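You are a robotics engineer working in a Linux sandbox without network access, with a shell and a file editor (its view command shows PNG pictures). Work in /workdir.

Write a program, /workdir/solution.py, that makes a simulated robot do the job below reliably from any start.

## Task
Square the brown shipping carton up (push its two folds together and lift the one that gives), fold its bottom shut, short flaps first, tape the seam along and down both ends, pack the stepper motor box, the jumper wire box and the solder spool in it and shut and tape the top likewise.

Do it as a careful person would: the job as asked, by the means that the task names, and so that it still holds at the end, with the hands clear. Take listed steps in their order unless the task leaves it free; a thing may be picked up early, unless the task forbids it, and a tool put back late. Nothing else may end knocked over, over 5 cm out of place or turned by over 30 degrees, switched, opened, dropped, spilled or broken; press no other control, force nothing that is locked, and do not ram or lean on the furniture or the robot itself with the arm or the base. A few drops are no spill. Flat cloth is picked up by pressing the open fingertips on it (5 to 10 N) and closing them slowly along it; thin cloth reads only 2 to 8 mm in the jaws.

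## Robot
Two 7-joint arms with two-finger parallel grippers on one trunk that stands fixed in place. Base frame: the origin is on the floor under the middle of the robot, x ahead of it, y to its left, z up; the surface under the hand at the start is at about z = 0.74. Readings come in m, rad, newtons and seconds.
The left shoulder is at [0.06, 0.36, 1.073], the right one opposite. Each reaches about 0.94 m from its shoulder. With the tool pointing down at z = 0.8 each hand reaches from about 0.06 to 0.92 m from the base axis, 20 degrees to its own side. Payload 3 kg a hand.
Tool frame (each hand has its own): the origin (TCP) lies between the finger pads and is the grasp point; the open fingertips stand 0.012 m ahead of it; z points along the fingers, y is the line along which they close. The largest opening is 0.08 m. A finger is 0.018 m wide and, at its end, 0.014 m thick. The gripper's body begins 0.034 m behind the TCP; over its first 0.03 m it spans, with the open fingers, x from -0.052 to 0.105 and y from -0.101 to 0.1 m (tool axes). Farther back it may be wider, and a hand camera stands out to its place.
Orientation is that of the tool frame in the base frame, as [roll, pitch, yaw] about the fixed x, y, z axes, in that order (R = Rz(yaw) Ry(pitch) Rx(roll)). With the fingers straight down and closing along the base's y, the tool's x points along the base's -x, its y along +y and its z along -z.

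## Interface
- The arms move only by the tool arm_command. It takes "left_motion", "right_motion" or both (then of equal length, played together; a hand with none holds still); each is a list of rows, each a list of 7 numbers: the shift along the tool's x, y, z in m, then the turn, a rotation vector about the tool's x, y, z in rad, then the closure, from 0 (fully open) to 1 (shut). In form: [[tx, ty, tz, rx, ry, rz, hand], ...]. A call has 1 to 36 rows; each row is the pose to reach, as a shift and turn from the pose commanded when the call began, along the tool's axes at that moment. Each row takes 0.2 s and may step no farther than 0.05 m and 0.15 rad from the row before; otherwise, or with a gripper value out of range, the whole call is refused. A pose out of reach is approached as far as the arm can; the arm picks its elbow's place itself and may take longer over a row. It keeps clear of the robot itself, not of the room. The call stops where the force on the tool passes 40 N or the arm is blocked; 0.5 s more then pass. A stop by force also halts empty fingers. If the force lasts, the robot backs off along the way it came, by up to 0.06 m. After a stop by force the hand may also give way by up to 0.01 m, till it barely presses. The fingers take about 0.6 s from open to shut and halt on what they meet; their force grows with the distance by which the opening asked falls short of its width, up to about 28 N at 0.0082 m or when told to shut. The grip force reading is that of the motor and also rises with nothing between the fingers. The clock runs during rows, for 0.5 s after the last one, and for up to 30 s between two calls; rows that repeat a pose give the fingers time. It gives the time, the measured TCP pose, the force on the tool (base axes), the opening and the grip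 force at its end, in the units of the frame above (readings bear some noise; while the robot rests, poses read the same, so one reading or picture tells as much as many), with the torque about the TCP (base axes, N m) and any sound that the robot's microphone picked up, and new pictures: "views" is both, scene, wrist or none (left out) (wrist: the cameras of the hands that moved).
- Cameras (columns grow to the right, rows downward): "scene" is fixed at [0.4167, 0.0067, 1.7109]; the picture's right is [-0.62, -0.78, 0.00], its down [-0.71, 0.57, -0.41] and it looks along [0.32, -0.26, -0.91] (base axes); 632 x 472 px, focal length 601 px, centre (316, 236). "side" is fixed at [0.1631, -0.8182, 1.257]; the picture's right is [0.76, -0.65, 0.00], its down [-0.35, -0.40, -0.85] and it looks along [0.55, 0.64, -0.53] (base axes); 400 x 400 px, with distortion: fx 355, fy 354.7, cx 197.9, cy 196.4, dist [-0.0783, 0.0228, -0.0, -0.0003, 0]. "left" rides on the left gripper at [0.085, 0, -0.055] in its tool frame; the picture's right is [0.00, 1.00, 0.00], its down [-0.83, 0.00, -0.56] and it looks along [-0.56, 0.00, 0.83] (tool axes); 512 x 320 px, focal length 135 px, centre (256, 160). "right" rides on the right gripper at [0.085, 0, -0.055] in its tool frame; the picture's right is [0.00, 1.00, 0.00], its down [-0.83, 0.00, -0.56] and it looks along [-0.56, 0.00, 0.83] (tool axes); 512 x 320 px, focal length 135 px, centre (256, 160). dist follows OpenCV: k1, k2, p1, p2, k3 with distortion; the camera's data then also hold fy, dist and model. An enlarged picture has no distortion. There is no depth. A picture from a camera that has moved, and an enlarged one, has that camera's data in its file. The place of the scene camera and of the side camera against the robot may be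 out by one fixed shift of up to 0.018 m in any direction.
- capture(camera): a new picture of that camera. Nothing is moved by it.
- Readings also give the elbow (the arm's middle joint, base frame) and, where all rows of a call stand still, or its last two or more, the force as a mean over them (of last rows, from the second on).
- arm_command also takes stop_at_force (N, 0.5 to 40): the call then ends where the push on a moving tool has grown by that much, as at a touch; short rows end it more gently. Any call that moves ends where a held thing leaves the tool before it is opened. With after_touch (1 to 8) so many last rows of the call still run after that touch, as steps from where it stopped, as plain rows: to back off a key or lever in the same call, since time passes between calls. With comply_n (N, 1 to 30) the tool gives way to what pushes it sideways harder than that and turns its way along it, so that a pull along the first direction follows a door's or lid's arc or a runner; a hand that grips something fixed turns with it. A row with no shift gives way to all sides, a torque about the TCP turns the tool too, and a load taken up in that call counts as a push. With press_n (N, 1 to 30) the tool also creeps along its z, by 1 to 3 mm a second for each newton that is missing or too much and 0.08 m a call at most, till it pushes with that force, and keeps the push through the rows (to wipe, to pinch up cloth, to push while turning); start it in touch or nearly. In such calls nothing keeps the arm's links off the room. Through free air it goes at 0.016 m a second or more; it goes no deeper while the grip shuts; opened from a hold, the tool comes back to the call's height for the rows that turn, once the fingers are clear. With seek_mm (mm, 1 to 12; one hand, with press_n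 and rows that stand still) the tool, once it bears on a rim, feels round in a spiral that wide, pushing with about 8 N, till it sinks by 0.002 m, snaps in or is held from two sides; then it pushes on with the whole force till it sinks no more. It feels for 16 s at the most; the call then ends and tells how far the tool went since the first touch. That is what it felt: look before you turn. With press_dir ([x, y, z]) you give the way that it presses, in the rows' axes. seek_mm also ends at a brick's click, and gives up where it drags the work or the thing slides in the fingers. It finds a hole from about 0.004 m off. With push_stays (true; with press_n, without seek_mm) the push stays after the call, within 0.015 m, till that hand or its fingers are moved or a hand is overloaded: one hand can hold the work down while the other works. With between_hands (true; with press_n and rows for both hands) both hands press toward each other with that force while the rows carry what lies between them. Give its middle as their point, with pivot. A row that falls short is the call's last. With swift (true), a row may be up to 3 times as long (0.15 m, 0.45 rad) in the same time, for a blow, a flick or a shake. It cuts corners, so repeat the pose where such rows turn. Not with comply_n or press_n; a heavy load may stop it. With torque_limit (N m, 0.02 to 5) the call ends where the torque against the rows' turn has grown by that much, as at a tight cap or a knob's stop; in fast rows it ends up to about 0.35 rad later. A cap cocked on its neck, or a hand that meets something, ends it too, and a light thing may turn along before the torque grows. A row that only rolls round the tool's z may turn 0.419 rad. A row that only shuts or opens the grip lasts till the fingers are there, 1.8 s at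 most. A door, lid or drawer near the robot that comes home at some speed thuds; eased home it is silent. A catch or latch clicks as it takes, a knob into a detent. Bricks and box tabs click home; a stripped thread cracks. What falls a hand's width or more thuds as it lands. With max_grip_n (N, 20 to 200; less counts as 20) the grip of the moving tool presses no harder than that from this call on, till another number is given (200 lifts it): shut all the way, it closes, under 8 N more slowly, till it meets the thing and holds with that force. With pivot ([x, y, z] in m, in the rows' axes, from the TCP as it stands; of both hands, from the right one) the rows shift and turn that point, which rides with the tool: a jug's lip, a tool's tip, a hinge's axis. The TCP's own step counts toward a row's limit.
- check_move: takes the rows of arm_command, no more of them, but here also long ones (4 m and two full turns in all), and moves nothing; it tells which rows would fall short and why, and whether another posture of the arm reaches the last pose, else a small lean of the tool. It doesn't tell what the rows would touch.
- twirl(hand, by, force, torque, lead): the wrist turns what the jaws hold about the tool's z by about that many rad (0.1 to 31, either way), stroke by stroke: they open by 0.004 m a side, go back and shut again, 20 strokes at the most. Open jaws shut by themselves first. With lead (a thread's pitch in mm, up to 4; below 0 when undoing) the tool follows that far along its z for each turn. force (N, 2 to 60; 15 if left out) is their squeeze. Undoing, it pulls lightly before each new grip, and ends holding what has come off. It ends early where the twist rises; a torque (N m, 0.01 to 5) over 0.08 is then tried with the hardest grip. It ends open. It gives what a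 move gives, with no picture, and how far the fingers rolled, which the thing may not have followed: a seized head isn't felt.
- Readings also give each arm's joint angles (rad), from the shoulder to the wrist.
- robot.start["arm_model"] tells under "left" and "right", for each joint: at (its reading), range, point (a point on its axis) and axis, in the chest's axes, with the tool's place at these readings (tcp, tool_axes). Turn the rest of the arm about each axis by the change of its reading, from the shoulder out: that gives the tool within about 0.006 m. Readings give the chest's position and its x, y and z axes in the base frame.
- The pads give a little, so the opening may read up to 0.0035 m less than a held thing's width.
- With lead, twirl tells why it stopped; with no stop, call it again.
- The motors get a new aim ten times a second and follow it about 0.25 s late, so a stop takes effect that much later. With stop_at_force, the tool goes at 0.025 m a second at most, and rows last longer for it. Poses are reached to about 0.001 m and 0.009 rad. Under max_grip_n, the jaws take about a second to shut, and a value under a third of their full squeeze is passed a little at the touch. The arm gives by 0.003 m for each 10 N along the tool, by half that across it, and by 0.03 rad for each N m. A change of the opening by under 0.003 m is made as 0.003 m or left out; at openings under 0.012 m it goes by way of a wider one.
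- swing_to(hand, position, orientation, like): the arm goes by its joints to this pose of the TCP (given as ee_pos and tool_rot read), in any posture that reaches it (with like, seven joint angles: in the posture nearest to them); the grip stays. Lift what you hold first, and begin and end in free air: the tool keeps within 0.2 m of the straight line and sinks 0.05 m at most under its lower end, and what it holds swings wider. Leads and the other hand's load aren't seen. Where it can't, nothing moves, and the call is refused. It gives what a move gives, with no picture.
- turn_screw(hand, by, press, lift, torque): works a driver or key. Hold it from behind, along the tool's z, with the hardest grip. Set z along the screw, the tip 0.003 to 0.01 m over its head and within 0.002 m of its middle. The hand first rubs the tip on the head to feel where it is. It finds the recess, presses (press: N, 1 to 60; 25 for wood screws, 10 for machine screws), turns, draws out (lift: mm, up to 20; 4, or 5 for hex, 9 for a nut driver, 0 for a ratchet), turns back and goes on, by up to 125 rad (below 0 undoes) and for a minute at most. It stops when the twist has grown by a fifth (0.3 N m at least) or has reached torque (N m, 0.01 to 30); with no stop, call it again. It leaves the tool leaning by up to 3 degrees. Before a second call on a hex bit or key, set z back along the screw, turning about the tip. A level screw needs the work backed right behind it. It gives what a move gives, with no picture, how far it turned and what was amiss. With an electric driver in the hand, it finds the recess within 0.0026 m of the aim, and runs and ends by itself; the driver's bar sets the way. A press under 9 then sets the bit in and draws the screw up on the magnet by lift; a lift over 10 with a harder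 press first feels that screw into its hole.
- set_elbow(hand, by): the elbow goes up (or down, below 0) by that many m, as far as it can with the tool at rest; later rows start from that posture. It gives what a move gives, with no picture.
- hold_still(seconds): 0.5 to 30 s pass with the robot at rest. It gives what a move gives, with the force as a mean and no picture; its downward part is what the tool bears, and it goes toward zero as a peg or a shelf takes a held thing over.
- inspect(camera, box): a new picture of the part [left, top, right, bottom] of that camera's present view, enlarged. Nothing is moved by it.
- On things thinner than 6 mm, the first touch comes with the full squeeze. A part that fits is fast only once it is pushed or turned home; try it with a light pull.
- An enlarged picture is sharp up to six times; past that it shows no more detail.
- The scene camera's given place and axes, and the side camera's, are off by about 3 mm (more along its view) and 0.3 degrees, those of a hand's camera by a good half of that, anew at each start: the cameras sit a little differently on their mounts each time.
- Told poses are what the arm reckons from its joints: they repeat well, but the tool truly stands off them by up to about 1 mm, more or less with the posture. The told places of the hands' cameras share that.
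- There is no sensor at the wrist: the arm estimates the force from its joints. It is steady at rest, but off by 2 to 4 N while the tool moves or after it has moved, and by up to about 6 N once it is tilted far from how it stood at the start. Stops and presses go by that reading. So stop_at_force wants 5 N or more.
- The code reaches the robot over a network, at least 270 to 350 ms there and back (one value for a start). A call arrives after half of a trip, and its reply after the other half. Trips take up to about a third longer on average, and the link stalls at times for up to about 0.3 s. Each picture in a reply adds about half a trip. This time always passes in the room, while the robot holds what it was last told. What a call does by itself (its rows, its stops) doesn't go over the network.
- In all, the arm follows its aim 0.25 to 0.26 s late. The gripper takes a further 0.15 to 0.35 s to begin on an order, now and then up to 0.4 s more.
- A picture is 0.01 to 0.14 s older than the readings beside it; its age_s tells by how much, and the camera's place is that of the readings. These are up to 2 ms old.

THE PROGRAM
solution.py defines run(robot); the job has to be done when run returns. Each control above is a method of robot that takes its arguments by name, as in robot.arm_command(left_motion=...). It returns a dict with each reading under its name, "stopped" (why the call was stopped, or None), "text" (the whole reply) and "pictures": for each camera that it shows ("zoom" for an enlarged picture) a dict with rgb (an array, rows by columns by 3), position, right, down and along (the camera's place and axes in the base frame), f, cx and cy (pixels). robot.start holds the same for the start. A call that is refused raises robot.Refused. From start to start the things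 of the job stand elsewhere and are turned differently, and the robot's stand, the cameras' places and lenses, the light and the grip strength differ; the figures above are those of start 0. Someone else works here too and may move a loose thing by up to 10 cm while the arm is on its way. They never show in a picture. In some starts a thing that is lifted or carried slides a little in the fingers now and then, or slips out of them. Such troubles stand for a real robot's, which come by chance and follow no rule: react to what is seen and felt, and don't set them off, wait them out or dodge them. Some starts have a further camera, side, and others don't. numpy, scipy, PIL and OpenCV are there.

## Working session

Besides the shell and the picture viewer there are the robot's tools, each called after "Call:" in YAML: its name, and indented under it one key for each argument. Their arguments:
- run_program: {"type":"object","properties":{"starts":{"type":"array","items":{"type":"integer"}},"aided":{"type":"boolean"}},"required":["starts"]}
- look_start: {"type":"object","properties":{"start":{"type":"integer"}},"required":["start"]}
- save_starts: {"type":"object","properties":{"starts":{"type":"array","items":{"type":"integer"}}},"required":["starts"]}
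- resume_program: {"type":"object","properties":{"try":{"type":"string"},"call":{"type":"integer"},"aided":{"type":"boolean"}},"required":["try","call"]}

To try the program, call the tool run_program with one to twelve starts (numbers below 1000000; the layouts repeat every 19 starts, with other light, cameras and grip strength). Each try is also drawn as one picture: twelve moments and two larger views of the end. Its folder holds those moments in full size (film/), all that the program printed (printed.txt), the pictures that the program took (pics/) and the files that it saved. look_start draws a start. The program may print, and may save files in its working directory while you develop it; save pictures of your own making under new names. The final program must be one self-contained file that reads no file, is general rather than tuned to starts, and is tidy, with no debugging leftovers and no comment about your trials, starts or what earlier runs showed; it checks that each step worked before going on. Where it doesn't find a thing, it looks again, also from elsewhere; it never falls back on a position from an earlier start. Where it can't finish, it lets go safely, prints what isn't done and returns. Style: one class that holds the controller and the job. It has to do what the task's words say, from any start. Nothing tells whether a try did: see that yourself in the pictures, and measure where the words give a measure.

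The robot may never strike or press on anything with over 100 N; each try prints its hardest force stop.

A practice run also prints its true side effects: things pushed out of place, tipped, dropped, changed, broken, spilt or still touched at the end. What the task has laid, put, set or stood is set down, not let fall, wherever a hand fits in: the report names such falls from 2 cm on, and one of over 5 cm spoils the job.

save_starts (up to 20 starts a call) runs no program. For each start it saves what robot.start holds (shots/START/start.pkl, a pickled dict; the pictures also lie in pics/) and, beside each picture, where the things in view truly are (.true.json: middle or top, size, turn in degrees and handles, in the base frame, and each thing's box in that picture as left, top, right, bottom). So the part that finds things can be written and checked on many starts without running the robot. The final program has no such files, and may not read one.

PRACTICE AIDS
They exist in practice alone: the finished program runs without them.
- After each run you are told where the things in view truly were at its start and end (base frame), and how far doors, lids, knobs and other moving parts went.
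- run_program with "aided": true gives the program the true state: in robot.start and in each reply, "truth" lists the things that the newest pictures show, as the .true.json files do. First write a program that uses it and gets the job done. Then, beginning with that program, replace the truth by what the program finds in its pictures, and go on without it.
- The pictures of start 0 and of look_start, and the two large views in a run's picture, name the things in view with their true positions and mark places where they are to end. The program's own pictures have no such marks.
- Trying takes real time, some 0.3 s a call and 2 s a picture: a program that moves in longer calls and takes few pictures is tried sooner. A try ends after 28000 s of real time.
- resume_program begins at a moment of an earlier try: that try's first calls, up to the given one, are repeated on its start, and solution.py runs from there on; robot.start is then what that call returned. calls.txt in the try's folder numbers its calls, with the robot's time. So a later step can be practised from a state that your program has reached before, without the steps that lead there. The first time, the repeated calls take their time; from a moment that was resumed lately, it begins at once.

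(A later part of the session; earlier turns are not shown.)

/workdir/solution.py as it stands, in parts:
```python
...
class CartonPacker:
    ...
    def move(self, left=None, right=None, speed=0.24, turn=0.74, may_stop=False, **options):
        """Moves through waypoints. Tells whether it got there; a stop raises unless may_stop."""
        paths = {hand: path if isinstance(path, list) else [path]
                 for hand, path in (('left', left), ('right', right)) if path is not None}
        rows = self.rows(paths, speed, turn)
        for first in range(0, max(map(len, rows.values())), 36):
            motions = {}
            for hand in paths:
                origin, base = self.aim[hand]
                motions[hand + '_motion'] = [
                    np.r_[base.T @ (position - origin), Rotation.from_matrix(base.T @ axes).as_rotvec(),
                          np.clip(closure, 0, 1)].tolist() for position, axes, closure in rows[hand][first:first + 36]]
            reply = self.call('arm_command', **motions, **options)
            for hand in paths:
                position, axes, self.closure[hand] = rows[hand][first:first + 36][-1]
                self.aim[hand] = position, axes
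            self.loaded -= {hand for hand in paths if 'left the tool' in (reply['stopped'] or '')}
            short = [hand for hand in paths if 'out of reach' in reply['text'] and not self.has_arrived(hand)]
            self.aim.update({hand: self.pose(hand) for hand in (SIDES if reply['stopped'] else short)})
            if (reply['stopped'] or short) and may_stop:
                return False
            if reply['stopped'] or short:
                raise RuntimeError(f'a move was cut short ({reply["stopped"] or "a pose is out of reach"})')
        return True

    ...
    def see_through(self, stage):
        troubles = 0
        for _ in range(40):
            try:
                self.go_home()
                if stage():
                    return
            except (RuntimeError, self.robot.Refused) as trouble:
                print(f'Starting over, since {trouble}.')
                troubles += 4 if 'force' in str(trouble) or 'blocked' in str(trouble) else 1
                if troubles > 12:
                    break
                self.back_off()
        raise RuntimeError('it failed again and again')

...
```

```bash
cd /workdir; python3 tmp/bott.py 135; python3 - <<'EOF'
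import cv2,numpy as np,glob
ims=[]
for d in sorted(glob.glob('runs/135_start*')):
    fs=sorted(glob.glob(d+'/pics/*.png'),key=lambda f:int(f.split('/')[-1].split('_')[0]))[-3:]
    im=np.hstack([cv2.resize(cv2.imread(f),(240,180)) for f in fs]); im=np.uint8(255*(im/255.)**.7)
    cv2.putText(im,d[-4:],(3,16),0,.55,(0,255,255),2); ims.append(im)
cv2.imwrite('tmp/b.jpg',np.vstack([np.hstack(ims[i:i+2]) for i in range(0,len(ims),2)]),[1,92])
EOF
echo; for d in runs/132_start* runs/135_start*; do if [ -s $d/printed.txt ]; then echo "$d: $(cut -c1-110 $d/printed.txt | sed 's/Starting over, since //; s/a move was cut short//' | tr '\n' '|')"; fi; done; cmp solution.py runs/135_start1078/solution.py && echo same; grep -n -E "open\(|truth|pickle|np\.load|imread|imwrite" solution.py
```

```text
1067 [279, 476] [287, 289, 301]; 1068 [264, 461] [272, 274, 286]; 1069 [293, 543] [353, 355, 367]; 1070 [266, 464] [274, 276, 288]; 1071 [223, 421] [231, 233, 245]; 1072 [294, 506] [302, 304, 316]; 1073 [263, 461] [271, 273, 285]; 1074 [264, 461] [272, 274, 286]; 1075 [283, 480] [291, 293, 305]; 1076 [264, 479] [289, 291, 303]; 1077 [243, 441] [251, 253, 265]; 1078 [270, 468] [278, 280, 292]; 
runs/132_start1051:  (stopped in row 4 (left hand): the held thing left the tool; the com| (stopped in row 5 (right hand): the held thing left the tool; the co|the tape gun has slid in the fingers.|
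runs/132_start1056:  (stopped in row 5 (left hand): the held thing left the tool; the com| (stopped in row 5 (right hand): the held thing left the tool; the co|
runs/132_start1057:  (stopped in row 5 (right hand): the held thing left the tool; the co|
runs/132_start1060: the stepper motor box is not where it was seen.|
runs/132_start1061:  (stopped in row 1 (left hand): the force on the tool passed its limi|
runs/132_start1062:  (stopped in row 5 (right hand): the held thing left the tool; the co|
runs/132_start1064: the solder spool is not where it was seen.|
runs/132_start1065:  (stopped in row 5 (right hand): the held thing left the tool; the co|
runs/135_start1069: the tape gun has slid in the fingers.| (stopped in row 11 (right hand): the held thing left the tool; the c|
runs/135_start1070:  (stopped in row 4 (left hand): the held thing left the tool; the com|
runs/135_start1076:  (stopped in row 12 (left hand): the held thing left the tool; the co| (stopped in row 26 (right hand): the held thing left the tool; the c|
same
```

View /workdir/tmp/a.jpg

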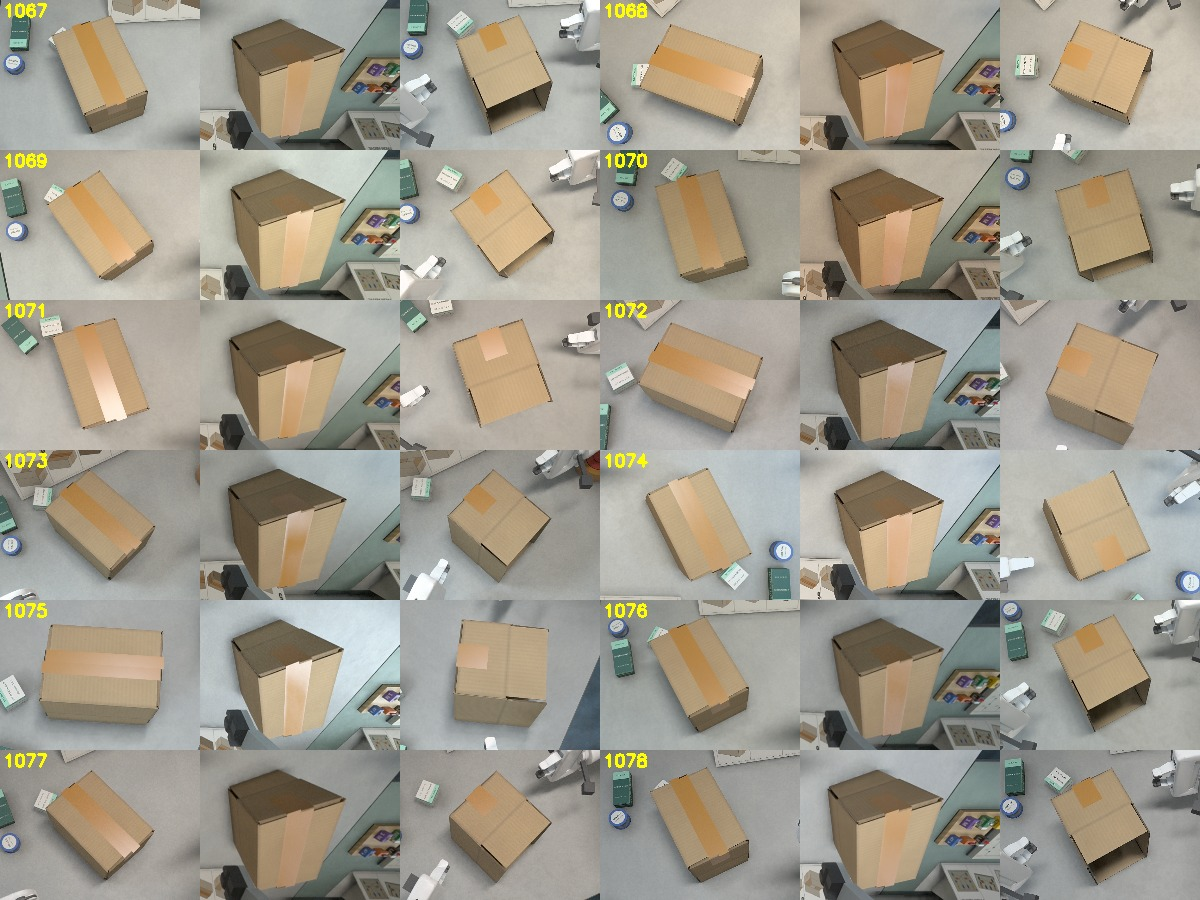

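View /workdir/tmp/b.jpg

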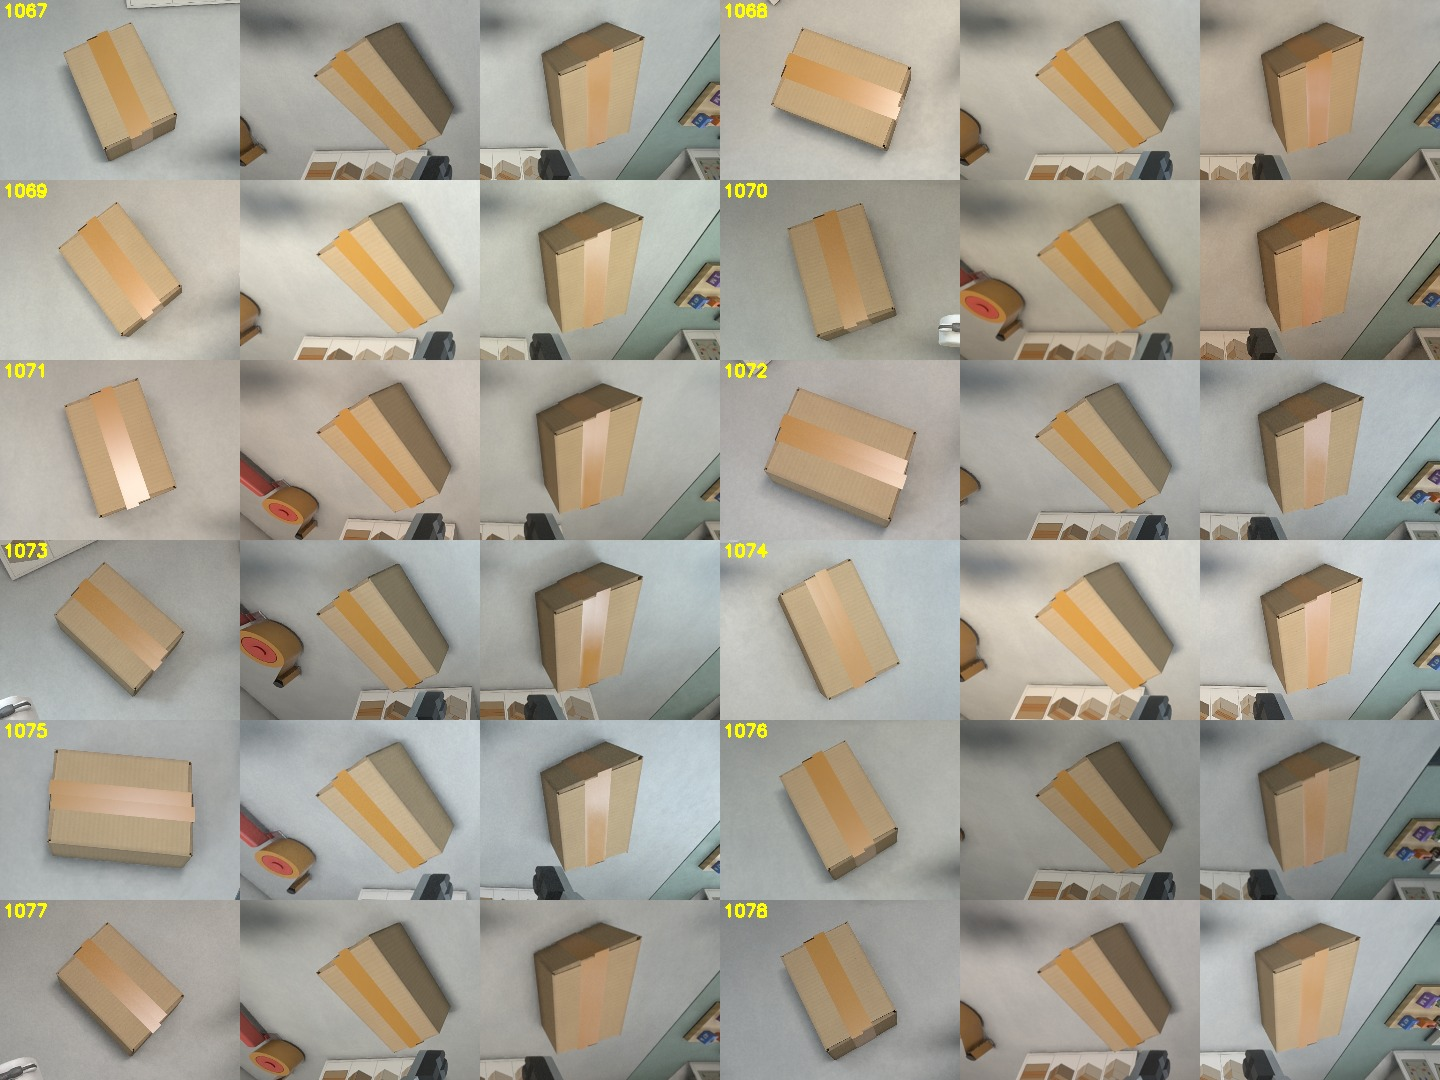

